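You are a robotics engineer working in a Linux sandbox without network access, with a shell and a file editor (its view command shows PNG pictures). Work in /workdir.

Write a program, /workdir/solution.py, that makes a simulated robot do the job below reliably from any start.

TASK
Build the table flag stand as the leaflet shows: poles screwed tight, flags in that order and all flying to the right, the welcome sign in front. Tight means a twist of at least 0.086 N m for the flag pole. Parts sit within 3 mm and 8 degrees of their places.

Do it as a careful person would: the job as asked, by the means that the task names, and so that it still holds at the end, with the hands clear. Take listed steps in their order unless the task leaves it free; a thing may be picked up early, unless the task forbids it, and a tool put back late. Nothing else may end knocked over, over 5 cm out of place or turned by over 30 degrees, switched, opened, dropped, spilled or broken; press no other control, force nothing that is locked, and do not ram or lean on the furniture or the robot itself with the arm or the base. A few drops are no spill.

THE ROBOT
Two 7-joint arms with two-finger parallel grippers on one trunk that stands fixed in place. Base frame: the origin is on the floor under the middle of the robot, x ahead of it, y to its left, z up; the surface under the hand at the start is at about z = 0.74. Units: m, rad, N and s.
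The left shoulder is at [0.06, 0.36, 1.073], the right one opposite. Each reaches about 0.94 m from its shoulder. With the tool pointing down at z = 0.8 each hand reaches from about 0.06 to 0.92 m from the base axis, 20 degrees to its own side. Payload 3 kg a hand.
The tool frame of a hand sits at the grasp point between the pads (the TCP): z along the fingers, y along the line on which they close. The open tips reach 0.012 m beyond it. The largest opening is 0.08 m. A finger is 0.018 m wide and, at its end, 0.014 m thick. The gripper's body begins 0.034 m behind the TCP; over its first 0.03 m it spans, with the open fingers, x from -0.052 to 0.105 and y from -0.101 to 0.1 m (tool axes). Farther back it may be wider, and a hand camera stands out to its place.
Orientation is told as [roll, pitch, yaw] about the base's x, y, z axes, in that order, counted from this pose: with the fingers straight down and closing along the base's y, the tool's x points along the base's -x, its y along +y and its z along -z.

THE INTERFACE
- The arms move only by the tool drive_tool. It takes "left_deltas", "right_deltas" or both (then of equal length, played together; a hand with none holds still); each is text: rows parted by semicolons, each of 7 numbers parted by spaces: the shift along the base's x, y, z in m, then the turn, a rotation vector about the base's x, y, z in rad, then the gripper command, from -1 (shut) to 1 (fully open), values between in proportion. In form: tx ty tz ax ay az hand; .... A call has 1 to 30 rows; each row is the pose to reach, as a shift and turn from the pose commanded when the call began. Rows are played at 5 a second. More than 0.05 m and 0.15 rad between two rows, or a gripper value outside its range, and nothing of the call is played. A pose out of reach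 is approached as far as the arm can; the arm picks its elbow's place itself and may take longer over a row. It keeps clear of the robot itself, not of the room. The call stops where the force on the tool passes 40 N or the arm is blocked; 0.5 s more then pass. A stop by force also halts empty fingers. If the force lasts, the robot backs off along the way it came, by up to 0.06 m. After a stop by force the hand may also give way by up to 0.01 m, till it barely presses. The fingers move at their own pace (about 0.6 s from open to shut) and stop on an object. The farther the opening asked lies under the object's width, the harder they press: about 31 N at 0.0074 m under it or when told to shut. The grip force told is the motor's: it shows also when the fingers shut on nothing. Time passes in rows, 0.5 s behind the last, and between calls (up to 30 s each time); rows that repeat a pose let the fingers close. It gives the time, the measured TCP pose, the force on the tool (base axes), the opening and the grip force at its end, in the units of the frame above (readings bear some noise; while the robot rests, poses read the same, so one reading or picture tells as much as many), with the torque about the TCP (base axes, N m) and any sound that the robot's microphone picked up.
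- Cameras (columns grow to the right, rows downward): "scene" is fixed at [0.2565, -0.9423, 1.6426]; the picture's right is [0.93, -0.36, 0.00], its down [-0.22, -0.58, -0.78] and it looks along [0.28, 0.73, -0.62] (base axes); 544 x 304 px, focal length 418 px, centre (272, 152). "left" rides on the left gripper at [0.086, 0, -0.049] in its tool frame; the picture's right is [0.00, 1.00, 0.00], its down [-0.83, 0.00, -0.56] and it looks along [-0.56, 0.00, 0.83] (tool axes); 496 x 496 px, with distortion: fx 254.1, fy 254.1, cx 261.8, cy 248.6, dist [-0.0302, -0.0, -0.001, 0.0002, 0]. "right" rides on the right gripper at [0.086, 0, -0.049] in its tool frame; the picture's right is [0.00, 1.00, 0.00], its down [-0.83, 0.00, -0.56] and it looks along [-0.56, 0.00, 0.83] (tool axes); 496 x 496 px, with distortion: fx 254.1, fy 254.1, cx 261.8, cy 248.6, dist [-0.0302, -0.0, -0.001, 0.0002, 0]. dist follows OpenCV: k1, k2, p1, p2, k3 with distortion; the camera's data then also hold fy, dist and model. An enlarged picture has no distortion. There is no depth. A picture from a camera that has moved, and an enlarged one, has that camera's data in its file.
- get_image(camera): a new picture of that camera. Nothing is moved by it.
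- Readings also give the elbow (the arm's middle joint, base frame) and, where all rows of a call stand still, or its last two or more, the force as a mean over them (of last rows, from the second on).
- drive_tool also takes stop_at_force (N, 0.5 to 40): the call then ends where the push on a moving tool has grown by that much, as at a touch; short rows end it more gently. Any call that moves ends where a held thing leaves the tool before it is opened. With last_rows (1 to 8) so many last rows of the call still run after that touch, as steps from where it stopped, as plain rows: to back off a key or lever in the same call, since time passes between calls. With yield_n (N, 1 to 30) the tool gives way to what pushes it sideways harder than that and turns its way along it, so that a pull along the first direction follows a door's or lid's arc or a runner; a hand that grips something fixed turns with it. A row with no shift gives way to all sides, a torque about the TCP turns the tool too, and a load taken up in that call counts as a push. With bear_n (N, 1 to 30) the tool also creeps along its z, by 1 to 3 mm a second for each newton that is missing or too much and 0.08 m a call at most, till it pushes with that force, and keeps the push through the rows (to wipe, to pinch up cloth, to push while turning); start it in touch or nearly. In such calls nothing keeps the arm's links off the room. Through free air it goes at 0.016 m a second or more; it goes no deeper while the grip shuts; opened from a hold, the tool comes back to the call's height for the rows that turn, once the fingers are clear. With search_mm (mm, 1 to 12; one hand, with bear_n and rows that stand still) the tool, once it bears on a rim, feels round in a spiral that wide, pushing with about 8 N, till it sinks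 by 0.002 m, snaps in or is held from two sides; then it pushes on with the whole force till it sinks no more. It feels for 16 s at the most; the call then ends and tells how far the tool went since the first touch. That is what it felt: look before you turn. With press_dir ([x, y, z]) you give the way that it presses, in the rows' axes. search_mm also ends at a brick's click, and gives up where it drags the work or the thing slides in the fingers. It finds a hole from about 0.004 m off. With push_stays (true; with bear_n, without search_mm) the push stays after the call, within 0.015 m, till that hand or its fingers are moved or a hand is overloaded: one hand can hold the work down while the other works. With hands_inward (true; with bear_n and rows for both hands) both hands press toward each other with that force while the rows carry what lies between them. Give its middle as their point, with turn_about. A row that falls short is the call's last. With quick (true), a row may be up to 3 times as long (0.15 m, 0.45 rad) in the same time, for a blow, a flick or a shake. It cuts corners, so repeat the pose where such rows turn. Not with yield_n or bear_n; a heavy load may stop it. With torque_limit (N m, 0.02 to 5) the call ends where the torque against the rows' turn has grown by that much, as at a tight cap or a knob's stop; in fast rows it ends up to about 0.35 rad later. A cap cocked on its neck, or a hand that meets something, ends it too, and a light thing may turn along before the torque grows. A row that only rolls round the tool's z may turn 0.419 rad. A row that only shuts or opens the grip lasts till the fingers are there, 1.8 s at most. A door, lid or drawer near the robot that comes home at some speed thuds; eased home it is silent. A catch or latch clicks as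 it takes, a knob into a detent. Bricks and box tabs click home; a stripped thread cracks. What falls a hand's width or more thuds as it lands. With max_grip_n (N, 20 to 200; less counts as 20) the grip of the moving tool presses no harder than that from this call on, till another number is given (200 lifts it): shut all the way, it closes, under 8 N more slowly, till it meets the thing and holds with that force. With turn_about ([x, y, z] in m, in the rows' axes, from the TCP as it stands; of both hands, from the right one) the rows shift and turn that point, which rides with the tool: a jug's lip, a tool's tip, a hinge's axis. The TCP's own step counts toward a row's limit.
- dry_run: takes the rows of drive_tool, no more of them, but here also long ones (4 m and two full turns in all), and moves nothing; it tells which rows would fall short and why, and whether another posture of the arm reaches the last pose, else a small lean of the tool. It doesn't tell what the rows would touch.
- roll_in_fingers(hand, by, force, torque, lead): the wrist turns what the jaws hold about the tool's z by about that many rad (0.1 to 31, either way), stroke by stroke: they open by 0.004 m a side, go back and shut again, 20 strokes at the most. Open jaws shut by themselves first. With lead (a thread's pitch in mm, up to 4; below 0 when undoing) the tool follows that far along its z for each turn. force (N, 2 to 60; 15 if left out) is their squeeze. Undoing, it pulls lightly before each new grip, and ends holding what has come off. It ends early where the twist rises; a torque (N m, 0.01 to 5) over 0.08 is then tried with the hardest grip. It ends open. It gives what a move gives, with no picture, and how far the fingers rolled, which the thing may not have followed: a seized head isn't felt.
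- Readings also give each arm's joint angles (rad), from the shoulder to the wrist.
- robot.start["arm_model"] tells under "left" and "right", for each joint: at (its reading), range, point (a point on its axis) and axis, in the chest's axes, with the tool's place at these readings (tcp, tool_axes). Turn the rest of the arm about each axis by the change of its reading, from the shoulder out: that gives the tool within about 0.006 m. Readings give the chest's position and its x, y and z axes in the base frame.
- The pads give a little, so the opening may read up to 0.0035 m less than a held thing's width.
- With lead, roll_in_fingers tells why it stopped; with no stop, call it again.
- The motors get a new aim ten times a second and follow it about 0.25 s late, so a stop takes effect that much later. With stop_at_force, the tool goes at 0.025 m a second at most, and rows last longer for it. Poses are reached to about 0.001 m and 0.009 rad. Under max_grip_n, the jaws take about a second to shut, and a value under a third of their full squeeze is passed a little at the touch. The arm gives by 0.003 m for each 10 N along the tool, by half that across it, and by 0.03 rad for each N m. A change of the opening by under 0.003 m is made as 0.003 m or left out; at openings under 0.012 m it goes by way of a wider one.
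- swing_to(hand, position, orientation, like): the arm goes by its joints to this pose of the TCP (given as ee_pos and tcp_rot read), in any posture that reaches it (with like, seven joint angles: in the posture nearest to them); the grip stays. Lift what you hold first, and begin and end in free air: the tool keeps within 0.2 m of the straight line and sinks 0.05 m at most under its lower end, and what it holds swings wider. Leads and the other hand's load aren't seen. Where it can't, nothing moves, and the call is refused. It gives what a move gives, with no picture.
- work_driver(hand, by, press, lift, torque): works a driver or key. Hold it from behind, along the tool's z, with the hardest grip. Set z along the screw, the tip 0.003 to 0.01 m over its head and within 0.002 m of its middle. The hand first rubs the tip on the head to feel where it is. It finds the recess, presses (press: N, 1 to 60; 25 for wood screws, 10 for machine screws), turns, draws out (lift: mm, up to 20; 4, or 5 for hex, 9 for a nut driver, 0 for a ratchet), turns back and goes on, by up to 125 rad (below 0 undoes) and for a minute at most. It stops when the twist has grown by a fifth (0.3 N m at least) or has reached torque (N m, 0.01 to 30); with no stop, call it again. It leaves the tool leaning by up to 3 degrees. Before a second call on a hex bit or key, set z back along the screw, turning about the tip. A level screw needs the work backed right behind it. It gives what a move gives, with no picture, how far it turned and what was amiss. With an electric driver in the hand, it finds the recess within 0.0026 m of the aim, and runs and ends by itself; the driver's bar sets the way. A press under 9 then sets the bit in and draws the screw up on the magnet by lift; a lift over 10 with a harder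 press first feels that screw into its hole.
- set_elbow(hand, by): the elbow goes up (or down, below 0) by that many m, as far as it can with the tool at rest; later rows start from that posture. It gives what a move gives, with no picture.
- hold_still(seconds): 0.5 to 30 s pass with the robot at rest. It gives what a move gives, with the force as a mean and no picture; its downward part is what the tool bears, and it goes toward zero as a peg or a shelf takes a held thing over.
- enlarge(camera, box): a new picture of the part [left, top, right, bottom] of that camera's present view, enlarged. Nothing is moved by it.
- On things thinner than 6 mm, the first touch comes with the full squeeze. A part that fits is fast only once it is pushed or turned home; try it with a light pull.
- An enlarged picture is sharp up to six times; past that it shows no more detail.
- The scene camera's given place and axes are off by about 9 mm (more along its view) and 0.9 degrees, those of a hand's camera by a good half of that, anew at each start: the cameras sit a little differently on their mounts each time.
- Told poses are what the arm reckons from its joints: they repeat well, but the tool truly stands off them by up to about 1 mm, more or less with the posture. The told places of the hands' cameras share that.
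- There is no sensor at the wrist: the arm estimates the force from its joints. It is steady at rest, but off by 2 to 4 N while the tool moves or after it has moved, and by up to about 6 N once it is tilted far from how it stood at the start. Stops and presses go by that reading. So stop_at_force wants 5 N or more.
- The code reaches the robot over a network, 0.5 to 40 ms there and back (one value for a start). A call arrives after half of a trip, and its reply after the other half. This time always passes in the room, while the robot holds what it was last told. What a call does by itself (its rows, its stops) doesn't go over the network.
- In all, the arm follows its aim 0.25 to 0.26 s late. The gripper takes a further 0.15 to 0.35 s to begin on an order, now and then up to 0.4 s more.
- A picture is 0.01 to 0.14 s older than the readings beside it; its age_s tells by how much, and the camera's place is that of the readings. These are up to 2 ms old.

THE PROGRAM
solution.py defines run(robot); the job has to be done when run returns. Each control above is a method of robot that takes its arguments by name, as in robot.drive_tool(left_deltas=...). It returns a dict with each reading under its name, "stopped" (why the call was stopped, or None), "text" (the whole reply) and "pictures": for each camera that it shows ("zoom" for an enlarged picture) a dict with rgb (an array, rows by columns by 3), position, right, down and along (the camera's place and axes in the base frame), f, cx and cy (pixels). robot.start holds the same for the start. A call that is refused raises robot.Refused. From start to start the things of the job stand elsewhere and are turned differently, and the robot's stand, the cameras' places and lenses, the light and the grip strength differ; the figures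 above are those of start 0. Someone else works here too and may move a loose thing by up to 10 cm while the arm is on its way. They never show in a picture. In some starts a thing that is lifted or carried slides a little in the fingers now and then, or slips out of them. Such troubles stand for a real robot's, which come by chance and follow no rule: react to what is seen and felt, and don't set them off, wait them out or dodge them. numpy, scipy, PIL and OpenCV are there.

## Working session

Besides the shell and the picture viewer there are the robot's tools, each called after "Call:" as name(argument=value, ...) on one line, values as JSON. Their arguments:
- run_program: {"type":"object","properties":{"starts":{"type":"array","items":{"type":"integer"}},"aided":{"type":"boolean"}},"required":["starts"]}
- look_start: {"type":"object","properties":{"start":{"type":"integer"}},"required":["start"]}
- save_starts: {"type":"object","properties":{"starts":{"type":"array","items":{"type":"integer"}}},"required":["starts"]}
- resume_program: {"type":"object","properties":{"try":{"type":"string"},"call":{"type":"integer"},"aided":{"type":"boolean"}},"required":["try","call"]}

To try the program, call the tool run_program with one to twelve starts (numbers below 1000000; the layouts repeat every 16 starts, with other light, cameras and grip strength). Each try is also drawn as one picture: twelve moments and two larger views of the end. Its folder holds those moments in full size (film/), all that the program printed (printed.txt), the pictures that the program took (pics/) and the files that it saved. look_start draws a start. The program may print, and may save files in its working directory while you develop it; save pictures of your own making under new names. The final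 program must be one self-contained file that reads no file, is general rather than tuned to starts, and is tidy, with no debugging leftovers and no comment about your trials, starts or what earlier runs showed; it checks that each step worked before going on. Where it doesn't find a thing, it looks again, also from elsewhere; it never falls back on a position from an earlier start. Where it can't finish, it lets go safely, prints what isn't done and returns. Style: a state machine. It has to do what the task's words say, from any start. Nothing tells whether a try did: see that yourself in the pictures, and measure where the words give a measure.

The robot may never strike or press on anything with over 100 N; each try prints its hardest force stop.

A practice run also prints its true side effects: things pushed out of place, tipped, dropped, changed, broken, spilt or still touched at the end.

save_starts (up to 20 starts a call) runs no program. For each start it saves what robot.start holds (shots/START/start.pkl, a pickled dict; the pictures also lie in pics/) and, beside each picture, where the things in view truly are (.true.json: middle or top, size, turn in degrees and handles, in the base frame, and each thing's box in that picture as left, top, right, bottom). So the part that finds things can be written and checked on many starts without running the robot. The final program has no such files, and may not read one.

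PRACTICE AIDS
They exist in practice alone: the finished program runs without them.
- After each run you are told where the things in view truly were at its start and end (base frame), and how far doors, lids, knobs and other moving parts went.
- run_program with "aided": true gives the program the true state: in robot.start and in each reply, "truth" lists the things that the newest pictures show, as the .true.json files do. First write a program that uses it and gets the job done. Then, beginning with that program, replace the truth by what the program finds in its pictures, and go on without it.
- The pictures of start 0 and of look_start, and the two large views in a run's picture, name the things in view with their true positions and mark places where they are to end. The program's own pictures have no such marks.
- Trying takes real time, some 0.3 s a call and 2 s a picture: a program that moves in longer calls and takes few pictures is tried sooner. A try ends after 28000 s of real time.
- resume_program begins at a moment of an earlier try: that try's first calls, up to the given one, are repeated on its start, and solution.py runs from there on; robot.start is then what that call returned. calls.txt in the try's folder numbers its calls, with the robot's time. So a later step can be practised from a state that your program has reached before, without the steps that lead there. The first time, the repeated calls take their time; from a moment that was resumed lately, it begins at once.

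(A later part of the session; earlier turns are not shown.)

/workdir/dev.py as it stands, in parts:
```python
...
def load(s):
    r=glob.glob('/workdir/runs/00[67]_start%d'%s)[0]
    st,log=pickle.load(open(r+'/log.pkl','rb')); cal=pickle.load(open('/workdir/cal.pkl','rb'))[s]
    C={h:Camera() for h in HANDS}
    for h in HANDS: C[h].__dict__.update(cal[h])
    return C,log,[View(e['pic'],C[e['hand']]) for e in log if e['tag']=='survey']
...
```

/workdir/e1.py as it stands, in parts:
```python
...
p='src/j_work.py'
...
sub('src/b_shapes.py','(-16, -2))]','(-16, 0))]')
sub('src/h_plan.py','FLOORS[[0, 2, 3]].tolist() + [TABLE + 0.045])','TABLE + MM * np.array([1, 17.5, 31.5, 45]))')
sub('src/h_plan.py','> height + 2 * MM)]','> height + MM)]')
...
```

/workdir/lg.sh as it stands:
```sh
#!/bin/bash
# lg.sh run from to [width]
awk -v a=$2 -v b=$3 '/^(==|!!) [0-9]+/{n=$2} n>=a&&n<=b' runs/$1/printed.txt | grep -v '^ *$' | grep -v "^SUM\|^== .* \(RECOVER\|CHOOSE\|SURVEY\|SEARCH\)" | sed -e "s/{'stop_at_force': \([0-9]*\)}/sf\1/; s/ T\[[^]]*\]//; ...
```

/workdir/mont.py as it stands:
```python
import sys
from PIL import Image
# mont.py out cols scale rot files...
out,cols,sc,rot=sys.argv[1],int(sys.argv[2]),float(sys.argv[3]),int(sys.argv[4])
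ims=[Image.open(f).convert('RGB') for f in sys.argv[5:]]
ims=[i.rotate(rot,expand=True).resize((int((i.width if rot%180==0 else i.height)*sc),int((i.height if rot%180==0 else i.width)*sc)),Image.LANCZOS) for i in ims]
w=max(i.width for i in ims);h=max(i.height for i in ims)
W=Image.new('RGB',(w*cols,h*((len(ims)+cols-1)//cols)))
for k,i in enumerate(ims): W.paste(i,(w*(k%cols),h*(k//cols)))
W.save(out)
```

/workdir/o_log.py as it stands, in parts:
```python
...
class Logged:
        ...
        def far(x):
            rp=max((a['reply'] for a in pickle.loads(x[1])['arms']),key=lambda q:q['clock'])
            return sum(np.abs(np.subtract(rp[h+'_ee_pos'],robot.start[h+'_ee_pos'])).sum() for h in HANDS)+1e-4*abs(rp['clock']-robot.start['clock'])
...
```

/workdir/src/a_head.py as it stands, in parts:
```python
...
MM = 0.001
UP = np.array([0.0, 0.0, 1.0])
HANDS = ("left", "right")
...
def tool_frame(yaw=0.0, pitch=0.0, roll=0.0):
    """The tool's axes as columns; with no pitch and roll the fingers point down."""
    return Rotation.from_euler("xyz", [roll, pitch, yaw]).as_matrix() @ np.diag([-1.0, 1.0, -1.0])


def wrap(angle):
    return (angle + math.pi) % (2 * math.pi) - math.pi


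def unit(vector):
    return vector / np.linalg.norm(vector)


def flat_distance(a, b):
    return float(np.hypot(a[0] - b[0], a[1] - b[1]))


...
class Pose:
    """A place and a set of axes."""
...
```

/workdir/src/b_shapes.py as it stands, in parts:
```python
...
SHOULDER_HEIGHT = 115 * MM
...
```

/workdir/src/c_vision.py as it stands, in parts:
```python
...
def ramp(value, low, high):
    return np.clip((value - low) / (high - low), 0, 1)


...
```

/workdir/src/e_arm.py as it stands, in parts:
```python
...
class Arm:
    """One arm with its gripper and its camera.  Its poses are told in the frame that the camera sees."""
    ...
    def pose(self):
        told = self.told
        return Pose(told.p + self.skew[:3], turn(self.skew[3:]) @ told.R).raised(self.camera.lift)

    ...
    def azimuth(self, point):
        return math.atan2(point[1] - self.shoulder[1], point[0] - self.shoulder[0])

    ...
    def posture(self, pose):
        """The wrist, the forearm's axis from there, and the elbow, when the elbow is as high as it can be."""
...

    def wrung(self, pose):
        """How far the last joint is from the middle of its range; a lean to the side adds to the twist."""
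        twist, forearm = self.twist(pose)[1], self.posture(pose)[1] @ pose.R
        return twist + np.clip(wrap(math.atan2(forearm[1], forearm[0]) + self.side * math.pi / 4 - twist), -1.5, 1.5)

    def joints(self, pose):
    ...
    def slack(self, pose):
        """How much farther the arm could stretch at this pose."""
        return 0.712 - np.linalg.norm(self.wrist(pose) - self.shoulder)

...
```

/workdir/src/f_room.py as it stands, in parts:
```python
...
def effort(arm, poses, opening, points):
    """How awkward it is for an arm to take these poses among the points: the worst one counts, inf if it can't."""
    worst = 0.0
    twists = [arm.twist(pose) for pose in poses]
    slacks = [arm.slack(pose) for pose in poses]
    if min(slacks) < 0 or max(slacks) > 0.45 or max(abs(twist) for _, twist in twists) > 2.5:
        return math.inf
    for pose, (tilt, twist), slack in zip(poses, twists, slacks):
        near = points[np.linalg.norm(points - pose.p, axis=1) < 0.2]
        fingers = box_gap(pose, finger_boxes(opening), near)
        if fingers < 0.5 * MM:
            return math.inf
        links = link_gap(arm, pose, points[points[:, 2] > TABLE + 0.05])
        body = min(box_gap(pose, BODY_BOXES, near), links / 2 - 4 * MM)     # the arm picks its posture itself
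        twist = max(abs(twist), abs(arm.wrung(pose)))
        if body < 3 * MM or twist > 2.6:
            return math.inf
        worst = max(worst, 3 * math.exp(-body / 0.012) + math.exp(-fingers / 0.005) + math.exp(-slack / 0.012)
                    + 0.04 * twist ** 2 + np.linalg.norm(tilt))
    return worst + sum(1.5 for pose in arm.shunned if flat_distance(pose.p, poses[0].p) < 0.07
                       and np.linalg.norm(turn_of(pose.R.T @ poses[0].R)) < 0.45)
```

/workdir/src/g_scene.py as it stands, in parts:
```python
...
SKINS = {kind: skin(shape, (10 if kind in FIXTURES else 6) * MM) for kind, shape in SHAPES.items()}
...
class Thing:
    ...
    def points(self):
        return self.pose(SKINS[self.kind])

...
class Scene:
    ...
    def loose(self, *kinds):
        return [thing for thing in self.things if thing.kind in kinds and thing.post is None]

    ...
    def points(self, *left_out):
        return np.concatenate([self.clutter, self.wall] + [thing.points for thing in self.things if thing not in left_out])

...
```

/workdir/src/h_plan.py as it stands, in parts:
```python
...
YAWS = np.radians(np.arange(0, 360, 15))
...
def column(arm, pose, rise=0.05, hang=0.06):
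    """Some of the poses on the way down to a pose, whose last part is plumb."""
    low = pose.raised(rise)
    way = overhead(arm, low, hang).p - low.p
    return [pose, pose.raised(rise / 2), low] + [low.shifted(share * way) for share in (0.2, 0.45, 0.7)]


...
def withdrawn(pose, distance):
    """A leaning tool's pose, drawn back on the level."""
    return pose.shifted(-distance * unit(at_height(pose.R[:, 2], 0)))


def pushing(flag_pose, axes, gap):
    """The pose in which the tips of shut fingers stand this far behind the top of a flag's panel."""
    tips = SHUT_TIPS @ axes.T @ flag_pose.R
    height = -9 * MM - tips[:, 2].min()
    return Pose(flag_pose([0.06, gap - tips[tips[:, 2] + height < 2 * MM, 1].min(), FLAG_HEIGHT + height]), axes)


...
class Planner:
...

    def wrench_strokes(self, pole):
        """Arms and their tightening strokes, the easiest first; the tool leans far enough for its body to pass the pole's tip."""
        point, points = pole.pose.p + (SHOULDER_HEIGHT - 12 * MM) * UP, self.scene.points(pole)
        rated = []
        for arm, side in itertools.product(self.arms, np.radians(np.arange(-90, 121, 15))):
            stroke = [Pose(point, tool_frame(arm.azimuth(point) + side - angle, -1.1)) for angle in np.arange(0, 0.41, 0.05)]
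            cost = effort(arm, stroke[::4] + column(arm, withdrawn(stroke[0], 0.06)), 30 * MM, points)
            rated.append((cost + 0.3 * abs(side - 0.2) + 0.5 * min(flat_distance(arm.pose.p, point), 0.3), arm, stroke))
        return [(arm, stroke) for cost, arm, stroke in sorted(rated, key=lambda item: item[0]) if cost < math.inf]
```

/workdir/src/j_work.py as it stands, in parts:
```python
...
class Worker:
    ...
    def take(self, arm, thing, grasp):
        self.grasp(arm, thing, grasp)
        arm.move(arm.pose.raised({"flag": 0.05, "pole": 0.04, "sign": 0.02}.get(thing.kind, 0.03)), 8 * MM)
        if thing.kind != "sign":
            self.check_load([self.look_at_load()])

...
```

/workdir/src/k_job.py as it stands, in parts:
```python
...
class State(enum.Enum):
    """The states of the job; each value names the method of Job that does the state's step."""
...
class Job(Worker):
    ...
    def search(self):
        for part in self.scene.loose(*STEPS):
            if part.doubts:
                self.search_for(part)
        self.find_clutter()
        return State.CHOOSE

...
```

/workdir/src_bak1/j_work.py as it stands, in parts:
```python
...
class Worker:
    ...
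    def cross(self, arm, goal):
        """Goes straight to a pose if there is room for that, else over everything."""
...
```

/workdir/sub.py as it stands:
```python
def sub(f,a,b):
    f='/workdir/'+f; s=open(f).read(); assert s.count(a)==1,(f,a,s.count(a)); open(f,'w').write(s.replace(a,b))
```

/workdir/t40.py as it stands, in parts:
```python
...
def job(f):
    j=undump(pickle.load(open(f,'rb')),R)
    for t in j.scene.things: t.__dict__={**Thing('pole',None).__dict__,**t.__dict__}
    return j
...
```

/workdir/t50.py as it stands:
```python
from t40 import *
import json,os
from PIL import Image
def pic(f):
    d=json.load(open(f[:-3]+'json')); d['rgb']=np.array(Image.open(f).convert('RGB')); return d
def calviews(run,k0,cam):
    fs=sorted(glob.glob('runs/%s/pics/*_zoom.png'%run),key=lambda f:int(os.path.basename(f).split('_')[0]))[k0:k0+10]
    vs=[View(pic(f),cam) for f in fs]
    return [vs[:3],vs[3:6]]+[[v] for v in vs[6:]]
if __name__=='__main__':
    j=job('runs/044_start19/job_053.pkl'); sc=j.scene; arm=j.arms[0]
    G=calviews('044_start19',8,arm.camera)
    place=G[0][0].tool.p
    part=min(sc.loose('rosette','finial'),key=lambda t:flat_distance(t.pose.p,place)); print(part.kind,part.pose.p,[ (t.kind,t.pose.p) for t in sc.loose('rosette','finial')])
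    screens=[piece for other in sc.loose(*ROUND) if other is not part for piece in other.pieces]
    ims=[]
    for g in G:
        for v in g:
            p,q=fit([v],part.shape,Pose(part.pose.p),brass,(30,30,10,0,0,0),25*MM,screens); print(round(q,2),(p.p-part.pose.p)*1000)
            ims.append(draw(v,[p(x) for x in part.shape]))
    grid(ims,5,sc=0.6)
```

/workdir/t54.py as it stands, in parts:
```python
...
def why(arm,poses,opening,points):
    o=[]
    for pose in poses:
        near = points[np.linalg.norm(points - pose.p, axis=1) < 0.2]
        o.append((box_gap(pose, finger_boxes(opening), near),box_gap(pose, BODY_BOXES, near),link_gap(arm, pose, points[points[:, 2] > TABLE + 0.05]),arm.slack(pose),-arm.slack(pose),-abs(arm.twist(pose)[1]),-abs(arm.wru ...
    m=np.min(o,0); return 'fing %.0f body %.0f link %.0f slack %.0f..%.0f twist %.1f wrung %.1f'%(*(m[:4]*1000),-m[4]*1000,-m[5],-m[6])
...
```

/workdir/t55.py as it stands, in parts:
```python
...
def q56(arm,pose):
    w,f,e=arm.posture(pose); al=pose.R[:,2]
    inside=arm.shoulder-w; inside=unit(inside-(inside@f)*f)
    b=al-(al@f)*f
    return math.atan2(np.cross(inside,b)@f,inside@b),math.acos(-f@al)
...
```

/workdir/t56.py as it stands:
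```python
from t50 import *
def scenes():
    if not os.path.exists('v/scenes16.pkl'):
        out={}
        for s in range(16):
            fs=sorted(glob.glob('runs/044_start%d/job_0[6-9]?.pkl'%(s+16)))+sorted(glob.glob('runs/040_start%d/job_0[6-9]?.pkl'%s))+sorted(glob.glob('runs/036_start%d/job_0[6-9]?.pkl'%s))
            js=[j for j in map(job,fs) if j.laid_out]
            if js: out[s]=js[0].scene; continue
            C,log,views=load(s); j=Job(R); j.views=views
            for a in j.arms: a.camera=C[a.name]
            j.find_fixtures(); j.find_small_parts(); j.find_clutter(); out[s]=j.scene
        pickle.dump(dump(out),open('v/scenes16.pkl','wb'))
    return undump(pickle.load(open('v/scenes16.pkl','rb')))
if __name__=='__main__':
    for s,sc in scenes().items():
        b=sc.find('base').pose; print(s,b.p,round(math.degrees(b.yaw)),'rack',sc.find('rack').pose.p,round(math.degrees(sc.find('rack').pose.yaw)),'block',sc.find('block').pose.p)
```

```bash
cd /workdir; sed -i 's/if j.laid_out\]/if all(a.camera.calibrated for a in j.arms) and not j.load]/' t56.py; time python t56.py
```

```text
0 [0.59 0.05 0.77] -87 rack [ 0.78 -0.06  0.76] -99 block [0.68 0.36 0.75]
1 [0.62 0.15 0.77] -90 rack [ 0.72 -0.12  0.76] -90 block [0.78 0.45 0.75]
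2 [0.57 0.05 0.77] -90 rack [ 0.56 -0.21  0.76] -96 block [0.61 0.34 0.75]
3 [0.57 0.05 0.77] -90 rack [ 0.7  -0.17  0.76] -90 block [0.74 0.34 0.75]
4 [0.51 0.06 0.77] -94 rack [ 0.7  -0.03  0.76] -93 block [0.7  0.43 0.75]
5 [0.53 0.21 0.77] -100 rack [0.69 0.05 0.76] -81 block [0.67 0.51 0.75]
6 [0.61 0.2  0.77] -90 rack [ 0.74 -0.02  0.76] -90 block [0.56 0.54 0.75]
7 [0.62 0.21 0.77] -89 rack [ 0.74 -0.03  0.76] -90 block [0.69 0.49 0.75]
8 [0.57 0.1  0.77] -90 rack [ 0.7  -0.12  0.76] -90 block [0.57 0.42 0.75]
9 [0.65 0.11 0.77] -85 rack [ 0.68 -0.14  0.76] -90 block [0.66 0.39 0.75]
10 [ 0.42 -0.13  0.77] 101 rack [ 0.69 -0.2   0.76] -90 block [0.77 0.23 0.75]
11 [0.56 0.07 0.77] -89 rack [ 0.7  -0.19  0.76] -90 block [0.66 0.35 0.75]
12 [0.49 0.2  0.77] 67 rack [ 0.7  -0.06  0.76] -90 block [0.72 0.44 0.75]
13 [0.62 0.26 0.77] -93 rack [0.7  0.02 0.76] -93 block [0.6  0.58 0.75]
14 [0.52 0.09 0.77] -21 rack [ 0.65 -0.08  0.76] -90 block [0.67 0.44 0.75]
15 [ 0.57 -0.05  0.77] -90 rack [ 0.7  -0.26  0.76] -90 block [0.65 0.26 0.75]
real	0m8.575s
user	0m8.330s
sys	0m0.714s
```

```bash
cd /workdir; cat > t57.py <<'E'
from t56 import *
from t55 import q56
def q57(arm,pose):
    twist, forearm = arm.twist(pose)[1], arm.posture(pose)[1] @ pose.R
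    return abs(q56(arm,pose)[0]), abs(twist+wrap(math.atan2(forearm[1], forearm[0]) + arm.side * math.pi / 4 - twist))
def strokes(arms,point,points,variants):
    rated=[]
    for arm,side,(turn_,pitch) in itertools.product(arms,np.radians(np.arange(-120,136,7.5)),variants):
        stroke=[Pose(point,tool_frame(arm.azimuth(point)+side-a+turn_,pitch)) for a in (0,0.2,0.4)]
        q5,q7=np.max([q57(arm,p) for p in stroke],0)
        if q7>2.7: continue
        cost=effort(arm,stroke+column(arm,withdrawn(stroke[0],0.06)),30*MM,points)
        rated.append((cost+6*ramp(q5,2.5,3.0),arm.name[0]+'%.0f'%math.degrees(side)+'*'*(pitch>0)))
    return min(rated)
arms=[Arm(R,h) for h in HANDS]
for s,sc in scenes().items():
  for V in ([(0,-1.1)],[(math.pi,1.3)]):
    o=[]
    for order in ((3,2,1,0),(0,1,2,3)):
        pts=sc.points(*sc.loose('rosette'))
        for post in order:
            seat=sc.seat('pole',post)
            c,n=strokes(arms,seat.p+0.103*UP,pts,V); o.append('%s:%.1f'%(n,c)); pts=np.r_[pts,seat(SKINS['pole'])]
        o.append('|')
    print(s,*o)
E
time python t57.py
```

```text
0 r75:1.3 l-90:1.4 l-120:1.8 l-15:4.4 | r82:1.8 r98:1.6 r105:1.6 r75:1.3 |
0 r-105*:1.5 l-90*:2.0 r-68*:2.5 r-38*:3.2 | l120*:1.4 l112*:1.6 l105*:1.9 r105*:1.6 |
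1 r53:1.2 l-105:1.5 l-22:1.4 l-22:1.3 | l-22:1.3 r75:1.8 r90:1.7 r53:1.2 |
1 l98*:1.5 r-60*:1.7 r-53*:1.8 l-105*:inf | l112*:1.3 l105*:1.3 l105*:1.4 l98*:1.5 |
2 l-82:1.4 l-98:1.4 l-120:1.6 l-105:inf | r82:1.7 r98:1.4 r112:1.4 r128:2.1 |
2 r-90*:1.3 r-68*:1.4 r-60*:1.4 r-38*:3.2 | l120*:1.3 l90*:1.4 l82*:1.4 l82*:1.4 |
3 r68:1.2 l-105:1.5 l-22:1.7 l-22:1.3 | l-22:1.3 r98:1.4 r112:1.5 r68:1.2 |
3 r-98*:1.3 r-82*:1.3 r-75*:1.4 r-60*:1.4 | l112*:1.3 l105*:1.3 l98*:1.4 l90*:1.4 |
4 r45:1.3 l-105:1.3 l-120:1.4 l-45:1.3 | l-45:1.3 r98:1.4 r98:1.4 r45:1.3 |
4 r-98*:1.3 r-98*:1.3 r-82*:1.3 r-68*:1.5 | l120*:1.3 l120*:1.3 l112*:1.3 l90*:1.4 |
5 r90:1.3 l-120:1.4 l-45:1.7 l-38:2.0 | r-7:1.5 r75:1.5 r82:1.6 r90:1.3 |
5 l120*:1.3 r-75*:1.4 r-60*:2.1 l-105*:inf | l98*:1.4 l105*:1.3 l120*:1.3 l120*:1.3 |
6 r53:1.2 l-105:1.4 l-120:1.4 l-120:3.1 | r7:1.8 r38:1.8 r45:1.8 r53:1.2 |
6 l98*:1.4 r-60*:1.5 l-112*:1.6 l-120*:3.3 | l112*:1.3 l98*:1.4 l105*:1.3 l98*:1.4 |
7 r53:1.3 l-22:1.5 l-22:1.5 l0:9.3 | l0:9.3 r15:1.5 r75:1.8 r53:1.3 |
7 l98*:1.4 r-53*:1.5 r-38*:2.9 l-105*:inf | l112*:1.3 l98*:1.4 l98*:1.4 l98*:1.4 |
8 r60:1.2 l-105:1.4 l-120:1.3 l-105:inf | r38:1.8 r90:1.6 r105:1.4 r60:1.2 |
8 r-90*:1.3 r-75*:1.4 r-60*:1.4 r-45*:2.4 | l120*:1.3 l112*:1.3 l105*:1.3 l98*:1.4 |
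9 l-75:1.6 l-90:1.5 l-22:2.9 l-105:inf | r22:1.4 r38:1.7 r38:1.5 r45:2.0 |
9 r-68*:1.4 r-60*:1.4 r-45*:1.5 l-105*:inf | l105*:1.3 l90*:1.4 l82*:1.4 l82*:1.4 |
10 l-53:1.3 r128:1.4 r128:1.4 r98:1.3 | r98:1.3 l-75:1.4 l-82:1.4 l-53:1.3 |
10 r-112*:1.3 l112*:1.3 l98*:1.5 r135*:1.5 | r-120*:1.3 r-120*:1.3 r-98*:1.3 r-112*:1.3 |
11 r68:1.3 l-105:1.3 l-22:1.7 l-105:inf | r82:1.7 r98:1.4 r112:1.4 r68:1.3 |
11 r-98*:1.3 r-75*:1.4 r-68*:1.4 r-53*:1.6 | l120*:1.3 l112*:1.3 l105*:1.3 l90*:1.4 |
12 l-45:1.3 r82:1.4 r90:1.4 r45:1.3 | r45:1.3 l-120:1.4 l-53:1.6 l-45:1.3 |
12 l120*:1.3 l120*:1.3 l135*:1.3 l135*:1.3 | l135*:1.3 r-82*:1.5 r-68*:2.9 l-82*:3.4 |
13 r38:1.3 l-22:1.4 l-22:1.5 l-105:inf | l-105:inf r-7:1.5 r38:1.8 r38:1.3 |
13 l98*:1.4 l-105*:1.6 l-120*:2.0 l-105*:inf | l112*:1.3 l90*:1.4 l90*:1.4 l98*:1.4 |
14 l-38:1.3 l-38:1.3 l-45:1.3 l-105:inf | l-68:1.3 r53:1.4 l-98:1.4 l-90:1.6 |
14 r-60*:1.4 r-75*:1.4 r-90*:1.3 r-90*:1.3 | l135*:1.3 l135*:1.4 l-105*:1.6 l-82*:2.0 |
15 r75:1.3 l-82:1.5 l-105:1.7 l0:8.2 | r98:1.4 r112:1.4 r120:1.4 r75:1.3 |
15 r-90*:1.3 r-75*:1.4 r-68*:1.4 r-45*:1.7 | l105*:1.3 l98*:1.4 l90*:1.4 l82*:1.6 |
real	1m31.943s
user	1m32.049s
sys	0m0.064s
```

```bash
cd /workdir; python - <<'E'
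from sub import sub
sub('src/e_arm.py','''    def wrung(self, pose):
        """How far the last joint is from the middle of its range; a lean to the side adds to the twist."""
        twist, forearm = self.twist(pose)[1], self.posture(pose)[1] @ pose.R
        return twist + np.clip(wrap(math.atan2(forearm[1], forearm[0]) + self.side * math.pi / 4 - twist), -1.5, 1.5)
''','''    def wrung(self, pose, most=1.5):
        """How far the last joint is from the middle of its range; a lean to the side adds to the twist, by so much at most."""
        twist, forearm = self.twist(pose)[1], self.posture(pose)[1] @ pose.R
        return abs(twist + np.clip(wrap(math.atan2(forearm[1], forearm[0]) + self.side * math.pi / 4 - twist), -most, most))

    def forearm_roll(self, pose):
        """How far the forearm has to roll, so that the wrist bends toward a pose that leans far."""
        wrist, forearm, _ = self.posture(pose)
        inward, bend = (unit(np.cross(forearm, way) + 1e-9) for way in (self.shoulder - wrist, pose.R[:, 2]))
        return math.acos(np.clip(inward @ bend, -1, 1))
''')
sub('src/f_room.py','''twist = max(abs(twist), abs(arm.wrung(pose)))''','''twist = max(abs(twist), arm.wrung(pose))''')
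s=open('src/h_plan.py').read()
a=s.index('    def wrench_strokes')
s=s[:a]+'''    def wrench_strokes(self, pole):
        """Arms and their tightening strokes, the easiest first.

        The tool leans far enough for its body to pass the pole's tip, with its camera below or above.
        """
        point, points = pole.pose.p + (SHOULDER_HEIGHT - 12 * MM) * UP, self.scene.points(pole)
        rated = []
        for arm, side, (yaw, pitch) in itertools.product(self.arms, np.radians(np.arange(-130, 131, 10)), ((0, -1.1), (math.pi, 1.35))):
            stroke = [Pose(point, tool_frame(arm.azimuth(point) + side + yaw - angle, pitch)) for angle in np.arange(0, 0.41, 0.05)]
            if max(arm.wrung(pose, math.pi) for pose in stroke[::4]) < 2.7:
                cost = effort(arm, stroke[::4] + column(arm, withdrawn(stroke[0], 0.06)), 30 * MM, points)
                cost += 5 * ramp(max(map(arm.forearm_roll, stroke[::4])), 2.4, 3.0) + 0.2 * abs(side)
                rated.append((cost + 0.5 * min(flat_distance(arm.pose.p, point), 0.3), arm, stroke))
        return [(arm, stroke) for cost, arm, stroke in sorted(rated, key=lambda item: item[0]) if cost < math.inf]
'''
open('src/h_plan.py','w').write(s)
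E
cat > t57.py <<'E'
from t56 import *
class R2: start=pickle.load(open(glob.glob('shots/*/start.pkl')[0],'rb'))
arms=[Arm(R2,h) for h in HANDS]
for s,sc in scenes().items():
    o=[]; P=Planner(sc,arms); t0=time.time()
    poles=sorted(sc.loose('pole'),key=lambda t:t.pose.p[0]+t.pose.p[1])
    sc.things=[t for t in sc.things if t.kind!='rosette']
    for post,pole in zip((3,2,1,0),poles):
        pole.pose,pole.post=sc.seat('pole',post),post
        L=P.wrench_strokes(pole)
        if not L: o.append('NONE'); continue
        arm,st=L[0]; p=st[0]; side=wrap(math.atan2(p.R[1,2],p.R[0,2])-arm.azimuth(p.p))
        o.append('%s%.0f%s e%.1f roll%.1f n%d |'%(arm.name[0],math.degrees(side),'*'*(p.lean>1.2),effort(arm, st[::4] + column(arm, withdrawn(st[0], 0.06)), 30 * MM, sc.points(pole)),max(map(arm.forearm_roll,st)),len(L)))
    print(s,*o,'%.1fs'%((time.time()-t0)/4))
E
time python t57.py
```

```text
0 r50 e1.3 roll2.3 n34 | l-90 e1.4 roll1.0 n18 | l-110 e1.3 roll0.8 n17 | l-30 e1.3 roll2.2 n19 | 0.7s
1 r50 e1.2 roll2.2 n33 | l-100 e1.4 roll0.9 n20 | l-30 e1.6 roll2.2 n17 | l-30 e1.3 roll2.2 n18 | 0.7s
2 r-40* e1.5 roll2.1 n36 | r-60* e1.4 roll1.7 n24 | r-70* e1.4 roll1.5 n23 | l-30 e1.4 roll2.3 n21 | 0.6s
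3 r50 e1.3 roll2.3 n39 | r-60* e1.4 roll1.7 n24 | r-70* e1.4 roll1.5 n23 | l-30 e1.3 roll2.3 n21 | 0.6s
4 r50 e1.3 roll2.3 n46 | r-70* e1.4 roll1.5 n28 | l-100 e1.4 roll0.9 n21 | l-50 e1.3 roll1.8 n17 | 0.6s
5 r50 e1.4 roll2.3 n49 | l-110 e1.4 roll0.8 n19 | l-40 e1.5 roll2.0 n15 | l-40 e1.3 roll2.0 n15 | 0.6s
6 r50 e1.2 roll2.2 n36 | l-100 e1.4 roll0.9 n21 | l-30 e1.5 roll2.2 n19 | l-30 e1.3 roll2.2 n18 | 0.6s
7 r50 e1.3 roll2.1 n34 | r-50* e1.5 roll1.8 n18 | l-30 e1.5 roll2.2 n14 | l-30 e1.3 roll2.2 n18 | 0.5s
8 r50 e1.3 roll2.3 n41 | r-60* e1.4 roll1.7 n25 | l-120 e1.3 roll0.7 n20 | l-30 e1.4 roll2.3 n18 | 0.6s
9 r-30* e1.5 roll2.3 n27 | r-50* e1.5 roll1.8 n18 | r-50* e1.5 roll1.8 n15 | l-30 e1.4 roll2.2 n18 | 0.6s
10 l-50 e1.3 roll1.8 n46 | r120 e1.4 roll0.9 n21 | r130 e1.4 roll0.8 n12 | r90 e1.3 roll1.4 n9 | 0.7s
11 r60 e1.3 roll2.0 n42 | r-60* e1.4 roll1.7 n24 | r-70* e1.4 roll1.5 n23 | l-30 e1.3 roll2.3 n19 | 0.7s
12 l-50 e1.3 roll1.8 n25 | l50* e1.5 roll2.4 n22 | l60* e1.5 roll2.1 n23 | r50 e1.3 roll2.3 n27 | 0.7s
13 r40 e1.3 roll2.4 n36 | l-30 e1.5 roll2.2 n19 | l-30 e1.4 roll2.2 n17 | l-30 e1.3 roll2.2 n18 | 0.6s
14 l-30 e1.3 roll2.1 n28 | l-30 e1.3 roll2.2 n26 | l-50 e1.5 roll1.8 n20 | r-30* e1.5 roll2.3 n15 | 0.5s
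15 r50 e1.3 roll2.3 n39 | r-50* e1.5 roll1.9 n24 | r-60* e1.4 roll1.7 n24 | l-30 e1.3 roll2.2 n25 | 0.7s
real	0m40.703s
user	0m40.785s
sys	0m0.076s
```

```bash
cd /workdir; ./lg.sh 044_start23 160 260 200 | head -40; echo ......; ./lg.sh 044_start23 590 700 200 | head -40
```

```text
== 167 CHECK t285 w355
  fit_168_19 q0.97 d[0.33 0.56 0.7 ] r[-0. -0. -0.]
check rosette 0 0.7 0.0
== 168 TAKE t285 w369 finial None left 1.1 [ 0.   0.  22.8] tilt 0  
  fit_172_20 q0.94 d[-0.67 -1.32  0.1 ] r[-0.  0. -0.]
  #174 drive l n7 sf9 p[639.7, -51.0, 763.3] F[-0.6, -1.3, 1.2] op31.7 g0  
  fit_179_21 q1.00 d[-0.33  0.23  0.39] r[ 7. 10. -0.]
== 179 PUT_DOWN t306 w385
  #181 swing l n1  p[575.4, -45.1, 1070.3] F[-0.2, 0.7, -0.1] op0.0 g32 stopped (left hand): the held thing left the tool; the comma {'heard': 'thud'}
!! 181 PUT_DOWN: the part has slipped out of the left hand ['put_down', 'travel', 'swing_over', 'swing_to', 'call']
   text: ['heard: thud', 'stopped (left hand): the held thing left the tool; the commanded pose is now the measured one'] [[0.668, 0.335, -0.003, 1.62, -0.002, 1.187, -0.469], [-0.668, -0.541, -0.003,
  fit_221_22 q0.16 d[-3.77  1.61  5.23] r[-103.   -1.   -0.]
  fit_221_23 q0.12 d[-4.8  -3.11 -2.7 ] r[53. 68. -0.]
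  fit_221_24 q0.15 d[-1.29 -0.47  2.64] r[-11. -28.  -0.]
  fit_221_25 q0.18 d[-0.41 -1.02 -1.12] r[-23.  58.   0.]
  locate 221 finial [ 0.83 -0.11  0.74] None
  fit_233_26 q0.92 d[ 3.23 -2.48  7.63] r[28. 97. -0.]
  fit_233_27 q0.95 d[ 5.32  3.61 -3.06] r[105. -28.   0.]
  fit_233_28 q0.92 d[-0.63  0.03  0.37] r[ 4. 27.  0.]
  fit_233_29 q0.93 d[ 0.    0.02 -0.05] r[ 1. -0.  0.]
  locate 233 finial [ 0.58 -0.05  0.74] None
  fit_247_30 q0.16 d[ 1.21 -0.85 10.43] r[109. -39.   0.]
  fit_247_31 q0.27 d[ 0.96 -0.86 -7.5 ] r[-94.  26.   0.]
  fit_247_32 q0.20 d[0.08 0.1  1.7 ] r[ 10. -18.  -0.]
  fit_247_33 q0.16 d[ 0.55  0.51 -1.94] r[-51. -27.   0.]
  locate 247 finial [1.02 0.11 0.74] None
  fit_259_34 q0.18 d[ 1.7  -0.99 -0.12] r[-28. -25.  -0.]
  fit_259_35 q0.15 d[ 1.19  1.6  -0.17] r[ 6. 26. -0.]
  fit_259_36 q0.18 d[ 0.69  0.16 -0.22] r[  8. -30.   0.]
  fit_259_37 q0.16 d[0.72 0.6  0.03] r[ 25. -31.  -0.]
  locate 259 finial [1.1  0.32 0.74] None
   B finial  None [0.577, -0.046, 0.753] -35 lean 1 doubts 1
== 259 TAKE t421 w510 pole 3 left 0.2 [  0.   0. 169.] tilt 0  
  fit_263_38 q1.00 d[0.34 1.27 0.05] r[8. 2. 0.]
  #265 drive l n9 sf9 p[655.7, 525.3, 915.5] F[0.0, -0.6, 2.6] op26.1 g0  
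  fit_268_39 q0.95 d[ 0.59 -0.18  0.58] r[-2. -4.  0.]
......
== 592 FIT t1500 w1855
  fit_597_127 q1.00 d[-0.06  0.01  0.07] r[-0. -2.  1.]
  fit_597_128 q1.00 d[-0.26 -0.87  0.  ] r[ 0. -0. -0.]
  #599 drive l n8 sf7 p[632.8, 161.6, 1004.6] F[-0.3, -0.3, 0.0] op11.2 g42  
  #600 drive l n16 sf8 p[632.9, 161.6, 942.3] F[-0.2, -0.2, -0.5] op11.2 g43  
== 602 CHECK t1518 w1879
  fit_603_129 q0.87 d[-0.23 -0.12 -0.83] r[ 0.  0. -0.]
  fit_603_130 q0.41 d[-0.19 -0.16  0.04] r[  0.   0. -24.]
  fit_603_131 q0.41 d[-0.18 -0.1  -0.85] r[  0.  -0. -31.]
check flag 2 -0.8 0.0
== 603 SWING t1518 w1881 yellow None right 2.6 [ 28.19 -10.26  51.  ] tilt 25  
  fit_609_132 q0.99 d[ 0.89  1.6  -0.08] r[-1. -1. 42.]
  fit_609_133 q0.30 d[ 0.76  1.83 -0.01] r[  1.   0. -11.]
  fit_609_134 q0.41 d[-0.3   0.35 -0.03] r[  1.   0. -72.]
  #611 drive r n5 sf9 p[839.3, -83.4, 816.6] F[-0.5, 0.2, 0.6] op0.0 g32  
  #612 drive r n15 sf14 p[814.2, -86.1, 815.3] F[1.9, 0.8, 0.6] op0.0 g33  
  fit_614_135 q0.36 d[-0.21  0.61 -0.01] r[ 1. -0. -1.]
  fit_614_136 q0.33 d[-0.28  0.55 -0.02] r[ 0.  0. -0.]
  fit_614_137 q0.38 d[-0.04  0.56 -0.01] r[ -0.  -0. -14.]
!! 614 SWING: a flag is not where it was expected ['swing', 'sight', 'measure']
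   text: ["right joints allow a turn about the tool's z of: [2.793, -3.316]"] [[-0.67, -0.543, -0.003, 2.477, -0.002, 1.206, -0.67], [0.304, 1.028, 0.054, 1.016, 0.014, 0.979, -0.459]]
  fit_655_138 q0.59 d[ 0.68 -1.45 -2.71] r[-28.  24. -15.]
  fit_655_139 q0.99 d[ 0.33  3.18 -5.53] r[ 28. -45. -26.]
  fit_655_140 q0.65 d[-0.69  0.38  0.69] r[ -1.  19. -11.]
  fit_655_141 q0.99 d[ 0.01  0.02 -0.05] r[ 0. -1. -0.]
  locate 655 flag [ 0.82 -0.04  0.74] (array([ 0.82, -0.02,  0.76]), 0)
  fit_669_142 q0.12 d[-2.33  4.02  7.13] r[25. 17.  0.]
  fit_669_143 q0.15 d[ 0.16 -5.47 -9.81] r[-111.  -68.    0.]
  fit_669_144 q0.09 d[-0.25  1.97  3.09] r[-60.  -4.  -0.]
  fit_669_145 q0.21 d[ 0.95 -0.67 -2.69] r[-34. -67.  -0.]
  locate 669 finial [1.02 0.11 0.74] None
  fit_683_146 q0.10 d[-3.72  4.39  5.08] r[ 1. 19. -0.]
  fit_683_147 q0.11 d[-6.28 -4.25 -7.29] r[20. 99.  0.]
  fit_683_148 q0.14 d[-2.6   2.8   2.38] r[ 75. -29.   0.]
  fit_683_149 q0.19 d[0.33 0.11 2.56] r[ -85. -219.    0.]
  locate 683 finial [ 0.58 -0.05  0.74] None
  fit_697_150 q0.16 d[ 0.41 -3.6   5.  ] r[-49. -13.  -0.]
  fit_697_151 q0.10 d[ 1.09  3.4  -1.53] r[ 47. -37.  -0.]
  fit_697_152 q0.12 d[ 0.73 -0.09  0.91] r[-14. -14.  -0.]
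  fit_697_153 q0.10 d[0.21 0.55 0.42] r[ 63. -22.   0.]
```

```bash
cd /workdir; R=runs/044_start23; python mont.py v/a.png 4 0.7 0 $R/fit_233_29.jpg $R/fit_683_149.jpg $R/fit_609_132.jpg $R/fit_614_135.jpg; sed -n '/^def sightings/,$p' src/g_search.py; python - <<'E'
from t50 import *
j=job('runs/044_start23/job_259.pkl')
for t in j.scene.things:
    if t.kind in('finial','sign','flag','base'): print(t.kind,t.pose.p*1000,t.doubts,t.fetched)
E
```

```text
def sightings(survey, thing, clutter):
    """The places where a survey shows a part's colour, the likeliest first."""
    member, radius = membership(thing, 750), SEARCH_RADIUS[thing.kind]
    score = np.max([survey.over_ring(survey.level(TABLE + height, member)[0], 0, 6 * MM if thing.kind in ROUND else 15 * MM)
                    for height in MM * np.array([6, 20, 36, 52])], 0)
    cells = np.dstack([survey.x, survey.y])
    score *= ramp(KDTree(clutter[:, :2]).query(cells, distance_upper_bound=0.03)[0], -0.01, 0.03)
    score /= 1 + (np.linalg.norm(cells - thing.pose.p[:2], axis=2) / 0.25) ** 2
    places = []
    for _ in range(3):
        places.append(survey.peak(score)[0])
        score[survey.within(places[-1], radius)] = 0
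    if all(flat_distance(place, thing.pose.p) > radius / 2 for place in places):
        places.insert(int(thing.kind != "sign"), at_height(thing.pose.p, TABLE))     # a standing sign hardly shows
    return places


@functools.cache
def probes(kind):
    """The middle of a part, and from there some points inside it and some just round its outline."""
    corners = np.concatenate(SHAPES[kind])
    axes = [np.arange(low - 7 * MM, high + 7 * MM, 1.5 * MM) for low, high in zip(corners.min(0), corners.max(0))]
    if kind not in ROUND:
        axes[1] = [0.0]
    grid = np.random.default_rng(0).permutation(np.stack(np.meshgrid(*axes), -1).reshape(-1, 3))
    depth = np.min([(np.c_[grid, np.ones(len(grid))] @ ConvexHull(piece).equations.T).max(1) for piece in SHAPES[kind]], 0)
    middle = grid[depth < 0].mean(0)
    return middle, grid[depth < 0][:90] - middle, grid[np.abs(depth - 4.5 * MM) < 2 * MM][:90] - middle


class Patches:
    """The patches of a part's colour that the known pieces leave in some pictures of a place."""

    def __init__(self, views, thing, place, known):
        self.views, self.thing, self.place, self.maps = views, thing, place, []
        for view in views:
            clear = 1 - np.float32(cv2.dilate(view.cover(known + view.hand_pieces()), np.ones((5, 5), np.uint8)))
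            member = membership(thing, view.scale(place))(*view.tints())
            self.maps.append(cv2.GaussianBlur(np.dstack([member * clear, clear]), (0, 0), 1.2 * MM * view.scale(place)))
        self.middle, self.inner, self.outer = probes(thing.kind)

    def at(self, points):
        """In what share of the pictures that show them the points have the part's colour."""
        sums = sum(cv2.remap(maps, np.float32(np.clip(view.project(points), -9, 999)), None, cv2.INTER_LINEAR)
                   for view, maps in zip(self.views, self.maps))
        return sums[..., 0] / np.maximum(sums[..., 1], len(self.views) / 2)

    def match(self, centres, axes):
        """How well the part would fill a patch, for a stack of poses of its middle; it has to rest on something."""
        points = centres[:, None] + np.r_[self.inner, self.outer] @ axes.transpose(0, 2, 1)
        inside, outside = np.split(self.at(points), [len(self.inner)], axis=1)
        lowest = points[:, :len(self.inner), 2].min(1) - TABLE
        return inside.mean(1) - 0.6 * outside.mean(1) - 20 * np.abs(lowest - np.clip(lowest, 0, 0.04))

    def best_pose(self):
        """Tries many poses at random, and improves fewer and fewer of the best in ever smaller steps."""
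        rng, radius = np.random.default_rng(0), SEARCH_RADIUS[self.thing.kind]
        extent = np.linalg.norm(self.inner, axis=1).max()
        cells = at_height(self.place, TABLE) + rng.uniform((-radius, -radius, 0), (radius, radius, 0.11), (600, 500, 3))
        weights = self.at(cells).ravel().astype(float) ** 8 + 1e-12
        centres = rng.choice(cells.reshape(-1, 3), 8000, p=weights / weights.sum())
        axes = Rotation.from_quat(rng.normal(size=(8000, 4))).as_matrix()
        scores = self.match(centres, axes)
        for count, step in ((500, 0.25), (250, 0.15), (100, 0.08), (40, 0.04), (20, 0.02)):
            best = np.argsort(-scores)[:count]
            centres, axes, scores = centres[best], axes[best], scores[best]
            for _ in range(16):
                moves = step * rng.normal(size=(count, 6)) * rng.uniform(0, 1, (count, 6)) ** 2
                turned = axes @ Rotation.from_rotvec(2 * moves[:, 3:]).as_matrix()
                shifted = centres + extent * np.einsum("nij,nj->ni", turned, moves[:, :3])
                values = self.match(shifted, turned)
                better = values > scores
                centres[better], axes[better], scores[better] = shifted[better], turned[better], values[better]
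        return Pose(centres[scores.argmax()], axes[scores.argmax()]) @ Pose(-self.middle)


def overturned(thing, pose, half_turn):
    """A pose turned end over end, so that the thing fills nearly the same room."""
    corners = np.concatenate(thing.shape)
    middle = (corners.min(0) + corners.max(0)) / 2
    return pose @ Pose(middle, half_turn) @ Pose(-middle)


def legibility(views, thing, pose):
    """How much better a flat part's print reads in this pose than upside down, from -1 to 1."""
    width, strokes = PRINTS[thing.colour or thing.kind]
    half = np.array([34, 22] if thing.colour else [52, 13])
    template = np.zeros(2 * half[::-1] + 1, np.float32)
    cv2.polylines(template, [np.int32(stroke) + half for stroke in strokes], False, 1.0, width)
    middle, thickness = thing.shape[-1].mean(0), np.ptp(thing.shape[-1][:, 1])
    x, z = MM * np.array(np.meshgrid(*(np.arange(-n - 3, n + 4) for n in half)))
    margins, weights = [], []
    for view in views:
        facing = -unit(pose.inverse()(view.eye.p) - middle)[1]
        pixels = view.project(pose(middle + np.sign(facing) * np.dstack([x, 0 * x - thickness / 2, z * np.sign(facing)])))
        light = cv2.remap(view.tints()[2], np.float32(pixels), None, cv2.INTER_LINEAR, borderMode=cv2.BORDER_REPLICATE)
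        ink = np.abs(light - np.median(light, axis=1, keepdims=True))
        right, wrong = (cv2.matchTemplate(ink, np.ascontiguousarray(way), cv2.TM_CCOEFF_NORMED).max()
                        for way in (template, template[::-1, ::-1]))
        margins.append(right - wrong)
        weights.append(facing ** 2 * max(right, wrong, 0.01) ** 2)
    return np.dot(margins, weights) / (sum(weights) + 0.02)


def right_way_up(views, thing, pose):
    """Of the two poses that a flat part's outline allows, the one its print speaks for, else the one nearer to its last."""
    other, corners = overturned(thing, pose, HALF_TURNS[0]), np.concatenate(thing.shape)
    near, far = (np.linalg.norm(it(corners) - thing.pose(corners), axis=1).mean() for it in (pose, other))
    return pose if legibility(views, thing, pose) + 0.04 * np.sign(far - near) > 0 else other


def at_rest(thing, pose):
    """A measured pose, made upright and set onto a floor if it is nearly so."""
    corners = np.concatenate(thing.shape)
    if thing.kind == "rosette" and pose.R[2, 2] < 0:      # its two faces can't be told apart
        pose = overturned(thing, pose, HALF_TURNS[0])
    if pose.R[2, 2] > math.cos(0.14):
        top = corners[:, 2].max() * UP
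        pose = Pose(pose(top) - top, yawed(pose.yaw))
    gap = min(FLOORS - pose(corners)[:, 2].min(), key=abs)
    return pose.raised(gap) if abs(gap) < 3 * MM else pose


def locate(views, thing, place, known):
    """The pose of a part near a place, in whatever attitude; None if the pictures don't show it."""
    patches = Patches(views, thing, place, known)
    rough = patches.best_pose()
    guesses, shape = [rough, overturned(thing, rough, HALF_TURNS[0 if thing.kind in ROUND else 2])], thing.shape
    spread = (3, 3, 3, 100, 100, 0 if thing.kind in ROUND else 100)
    if thing.kind == "sign":
        guesses = [rough if rough.R[2, 2] > 0 else overturned(thing, rough, HALF_TURNS[0])]
        if rough.lean < 0.6:
            shape, spread = SIGN_EDGE, (3, 3, 3, 0, 50, 50)
    fits = [(guess, 0.0) for guess in guesses]
    for reach in (5 * MM, 2 * MM):
        fits = [fit(views, shape, pose, thing.feature, spread, reach, known, Pose(np.concatenate(shape).mean(0)))
                for pose, _ in fits]
    pose, quality = max(fits, key=lambda found: found[1])
    if quality < 0.65 or patches.match(pose(patches.middle)[None], pose.R[None])[0] < 0.39:
        return None
    return at_rest(thing, pose if thing.kind in ROUND else right_way_up(views, thing, pose))
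base [623.88 213.43 770.  ] 0 False
flag [737.5 -25.5 756. ] 0 False
flag [777.5 -25.5 756. ] 0 False
flag [815. -23. 756.] 0 False
flag [857.5 -20.5 756. ] 0 False
sign [692.5 -70.5 746. ] 0 False
finial [545.   5. 740.] 0 False
finial [ 567.5 -147.5  740. ] 0 False
finial [ 777.5 -205.   740. ] 0 False
finial [577.21 -45.32 736.57] 1 False
```

View /workdir/v/a.png

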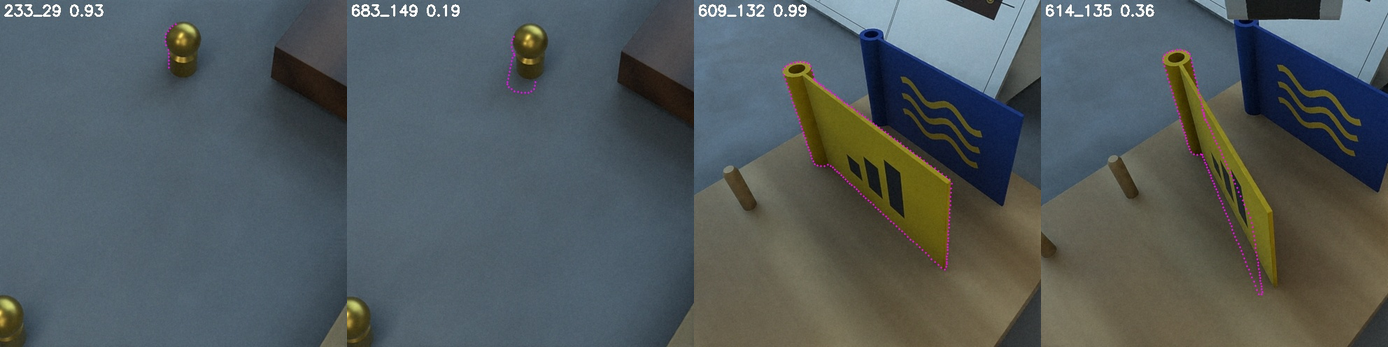

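```bash
cd /workdir; cat > t58.py <<'E'
import glob,re,math
for r in sorted(glob.glob('runs/03[468]_*')+glob.glob('runs/044_*')):
    L=open(r+'/printed.txt',errors='ignore').read().split('\n'); take=None
    for i,l in enumerate(L):
        if l.startswith('== ') and (' TAKE' in l or 'PICK_UP' in l): take=l; g=None
        if l.startswith('  #') and 'sf' not in l and 'stop_at_force' in l and take and g is None: g=re.search(r'p\[(.*?)\]',l).group(1)
        if l.startswith('!!') and 'slipped' in l:
            p=next((x for x in L[i-1:i-3:-1] if x.startswith('  #')),'')
            m=re.search(r'#\d+ (\w+) .*p\[(.*?)\]',p); kind=take.split()[5] if take else '?'
            b=next((x for x in L[i:i+90] if x.startswith('   B ') and (kind in x)),'')
            mb=re.search(r'\[(.*?)\].*lean (\d+)(.*)',b)
            P=eval(m.group(2)) if m else None; G=eval(g) if g else None
            print(r[5:],l.split()[1],l.split()[2],kind,re.findall(r"'(\w+)'",l)[-3:-1],'z %.0f'%P[2] if P else '', 'from grasp %.0f'%math.dist(P,G) if P and G else '','moved %.0f lean %s%s'%(math.dist(P[:2],[1000*x for x in eval(mb.group(1))[:2]]),mb.group(2),mb.group(3)) if P and mb else '')
E
python t58.py
```

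```text
036_start0 192 PUT_DOWN: finial ['swing_over', 'play'] z 1055 from grasp 293 
036_start1 132 FIT: rosette ['swing_over', 'play'] z 1050 from grasp 296 
036_start1 385 FIT: pole ['swing_over', 'play'] z 1030 from grasp 115 
036_start10 154 TAKE: rosette ['follow', 'play'] z 787 from grasp 30 
036_start10 214 FIT: rosette ['swing_over', 'play'] z 849 from grasp 96 
036_start11 412 FIT: green ['swing_over', 'swing_to'] z 1100 from grasp 310 
036_start13 152 PUT_DOWN: rosette ['swing_over', 'play'] z 1059 from grasp 302 
036_start13 192 PUT_DOWN: rosette ['swing_over', 'play'] z 1061 from grasp 306 
036_start2 171 PUT_DOWN: finial ['swing_over', 'play'] z 891 from grasp 128 
036_start3 158 FIT: rosette ['swing_over', 'play'] z 872 from grasp 118 
036_start5 314 FIT: pole ['swing_over', 'play'] z 1034 from grasp 118 
036_start7 174 PUT_DOWN: finial ['swing_over', 'play'] z 1007 from grasp 244 
036_start8 111 FIT: rosette ['swing_over', 'play'] z 856 from grasp 102 
036_start8 171 FIT: rosette ['swing_over', 'play'] z 924 from grasp 171 
036_start8 266 TAKE: pole ['follow', 'play'] z 954 from grasp 40 
036_start9 133 PUT_DOWN: rosette ['swing_over', 'swing_to'] z 1061 from grasp 492 
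038_start0 pole the ? [] z 956 from grasp 411 
038_start10 finial the ? [] z 793 from grasp 403 
044_start16 351 PUT_DOWN: finial ['follow', 'play'] z 788 from grasp 327 
044_start16 647 FIT: green ['swing_over', 'play'] z 1096 from grasp 294 moved 119 lean 90 
044_start22 181 PUT_DOWN: finial ['swing_over', 'play'] z 924 from grasp 159 
044_start22 255 TAKE: pole ['follow', 'play'] z 956 from grasp 40 
044_start23 181 PUT_DOWN: finial ['swing_over', 'swing_to'] z 1070 from grasp 314 moved 2 lean 1 doubts 1
044_start28 136 FIT: rosette ['swing_over', 'play'] z 852 from grasp 100 
044_start30 137 FIT: rosette ['swing_over', 'play'] z 935 from grasp 181 
044_start30 230 FIT: rosette ['swing_over', 'swing_to'] z 1073 from grasp 330 
```

```bash
cd /workdir; grep -a "^!!\|SWING t" runs/044_start23/printed.txt | cut -c1-150 | sed -n 1,12p; cat > t59.py <<'E'
from t54 import *
f=sorted(glob.glob('runs/044_start23/job_*.pkl'),key=lambda f:int(f.split('_')[-1][:-4]))
for x in f:
    j=job(x)
    if j.state is State.SWING or (j.plan.swing and j.plan.thing.colour=='blue'): 
        if j.plan.thing.colour=='blue': break
print(x,j.plan.swing,j.plan.cost,j.plan.thing.pose.p,j.plan.thing.pose.yaw,[len(a.shunned) for a in j.arms])
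flag=j.plan.thing; sc=j.scene; points=sc.points(flag); n=0
for arm, yaw, pitch in itertools.product(j.arms, YAWS, np.radians([0, 15, 25, 35, -15, -22, -28, -35])):
    start = pushing(flag.pose, tool_frame(yaw, pitch), 5 * MM)
    if arm.slack(start)>0: print(arm.name,round(math.degrees(yaw)),round(math.degrees(pitch)),why(arm,column(arm,start),0,np.r_[points,flag.points]))
E
python t59.py | head -60
```

```text
!! 181 PUT_DOWN: the part has slipped out of the left hand ['put_down', 'travel', 'swing_over', 'swing_to', 'call']
!! 297 TIGHTEN: the left arm did not arrive (it fell short) ['wrench', 'move', 'follow']
== 603 SWING t1518 w1881 yellow None right 2.6 [ 28.19 -10.26  51.  ] tilt 25  
!! 614 SWING: a flag is not where it was expected ['swing', 'sight', 'measure']
== 759 SWING t1770 w2150 blue None right 4.4 [ 32.86 -61.81  51.  ] tilt 0  
!! 759 SWING: no arm can swing a flag round ['swing', 'swing_stroke']
== 840 SWING t1882 w2257 blue None right 4.4 [ 32.86 -61.81  51.  ] tilt 0  
!! 840 SWING: no arm can swing a flag round ['swing', 'swing_stroke']
== 920 SWING t1997 w2372 blue None right 4.4 [ 32.86 -61.81  51.  ] tilt 0  
!! 920 SWING: no arm can swing a flag round ['swing', 'swing_stroke']
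== 1000 SWING t2111 w2488 blue None right 4.4 [ 32.86 -61.81  51.  ] tilt 0  
!! 1000 SWING: no arm can swing a flag round ['swing', 'swing_stroke']
runs/044_start23/job_760.pkl -1.0821041362364845 4.372473731669529 [ 0.86 -0.02  0.76] -1.5707963267948966 [3, 1]
right 0 -22 fing 4 body 32 link 5 slack 4..13 twist 1.1 wrung 1.3
right 0 -28 fing 5 body 30 link -2 slack 16..25 twist 1.1 wrung 1.4
right 0 -35 fing 4 body 28 link 7 slack 28..40 twist 1.1 wrung 1.5
right 15 -22 fing 4 body 26 link 17 slack 4..14 twist 0.9 wrung 0.9
right 15 -28 fing 4 body 29 link 5 slack 17..26 twist 0.9 wrung 0.9
right 15 -35 fing 4 body 26 link 3 slack 29..42 twist 0.9 wrung 1.0
right 30 -22 fing 5 body 2 link 34 slack 1..13 twist 0.6 wrung 0.5
right 30 -28 fing 4 body 5 link 23 slack 14..23 twist 0.6 wrung 0.5
right 30 -35 fing 5 body 9 link 12 slack 25..38 twist 0.6 wrung 0.4
right 45 -28 fing 5 body 0 link 52 slack 6..16 twist 0.3 wrung 0.1
right 45 -35 fing 5 body 0 link 51 slack 17..29 twist 0.3 wrung 0.1
right 60 -35 fing 4 body 0 link 67 slack 4..15 twist 0.1 wrung 0.4
right 165 35 fing 5 body 20 link -5 slack 15..26 twist 1.8 wrung 1.4
right 180 25 fing 5 body 24 link -1 slack 10..19 twist 2.0 wrung 1.9
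right 180 35 fing 4 body 28 link 7 slack 28..40 twist 2.0 wrung 1.8
right 195 25 fing 4 body 25 link 10 slack 11..19 twist 2.3 wrung 2.3
right 195 35 fing 4 body 26 link 3 slack 29..43 twist 2.3 wrung 2.2
right 210 25 fing 4 body 4 link 28 slack 8..17 twist 2.5 wrung 2.7
right 210 35 fing 4 body 9 link 12 slack 26..39 twist 2.5 wrung 2.8
right 225 25 fing 5 body 0 link 53 slack 1..14 twist 2.8 wrung 3.0
right 225 35 fing 5 body 0 link 51 slack 18..29 twist 2.8 wrung 3.3
right 240 35 fing 4 body 0 link 67 slack 4..16 twist 3.1 wrung 3.5
right 345 -28 fing 4 body 24 link -10 slack 5..14 twist 1.4 wrung 1.7
right 345 -35 fing 4 body 12 link -5 slack 16..26 twist 1.4 wrung 1.9
```

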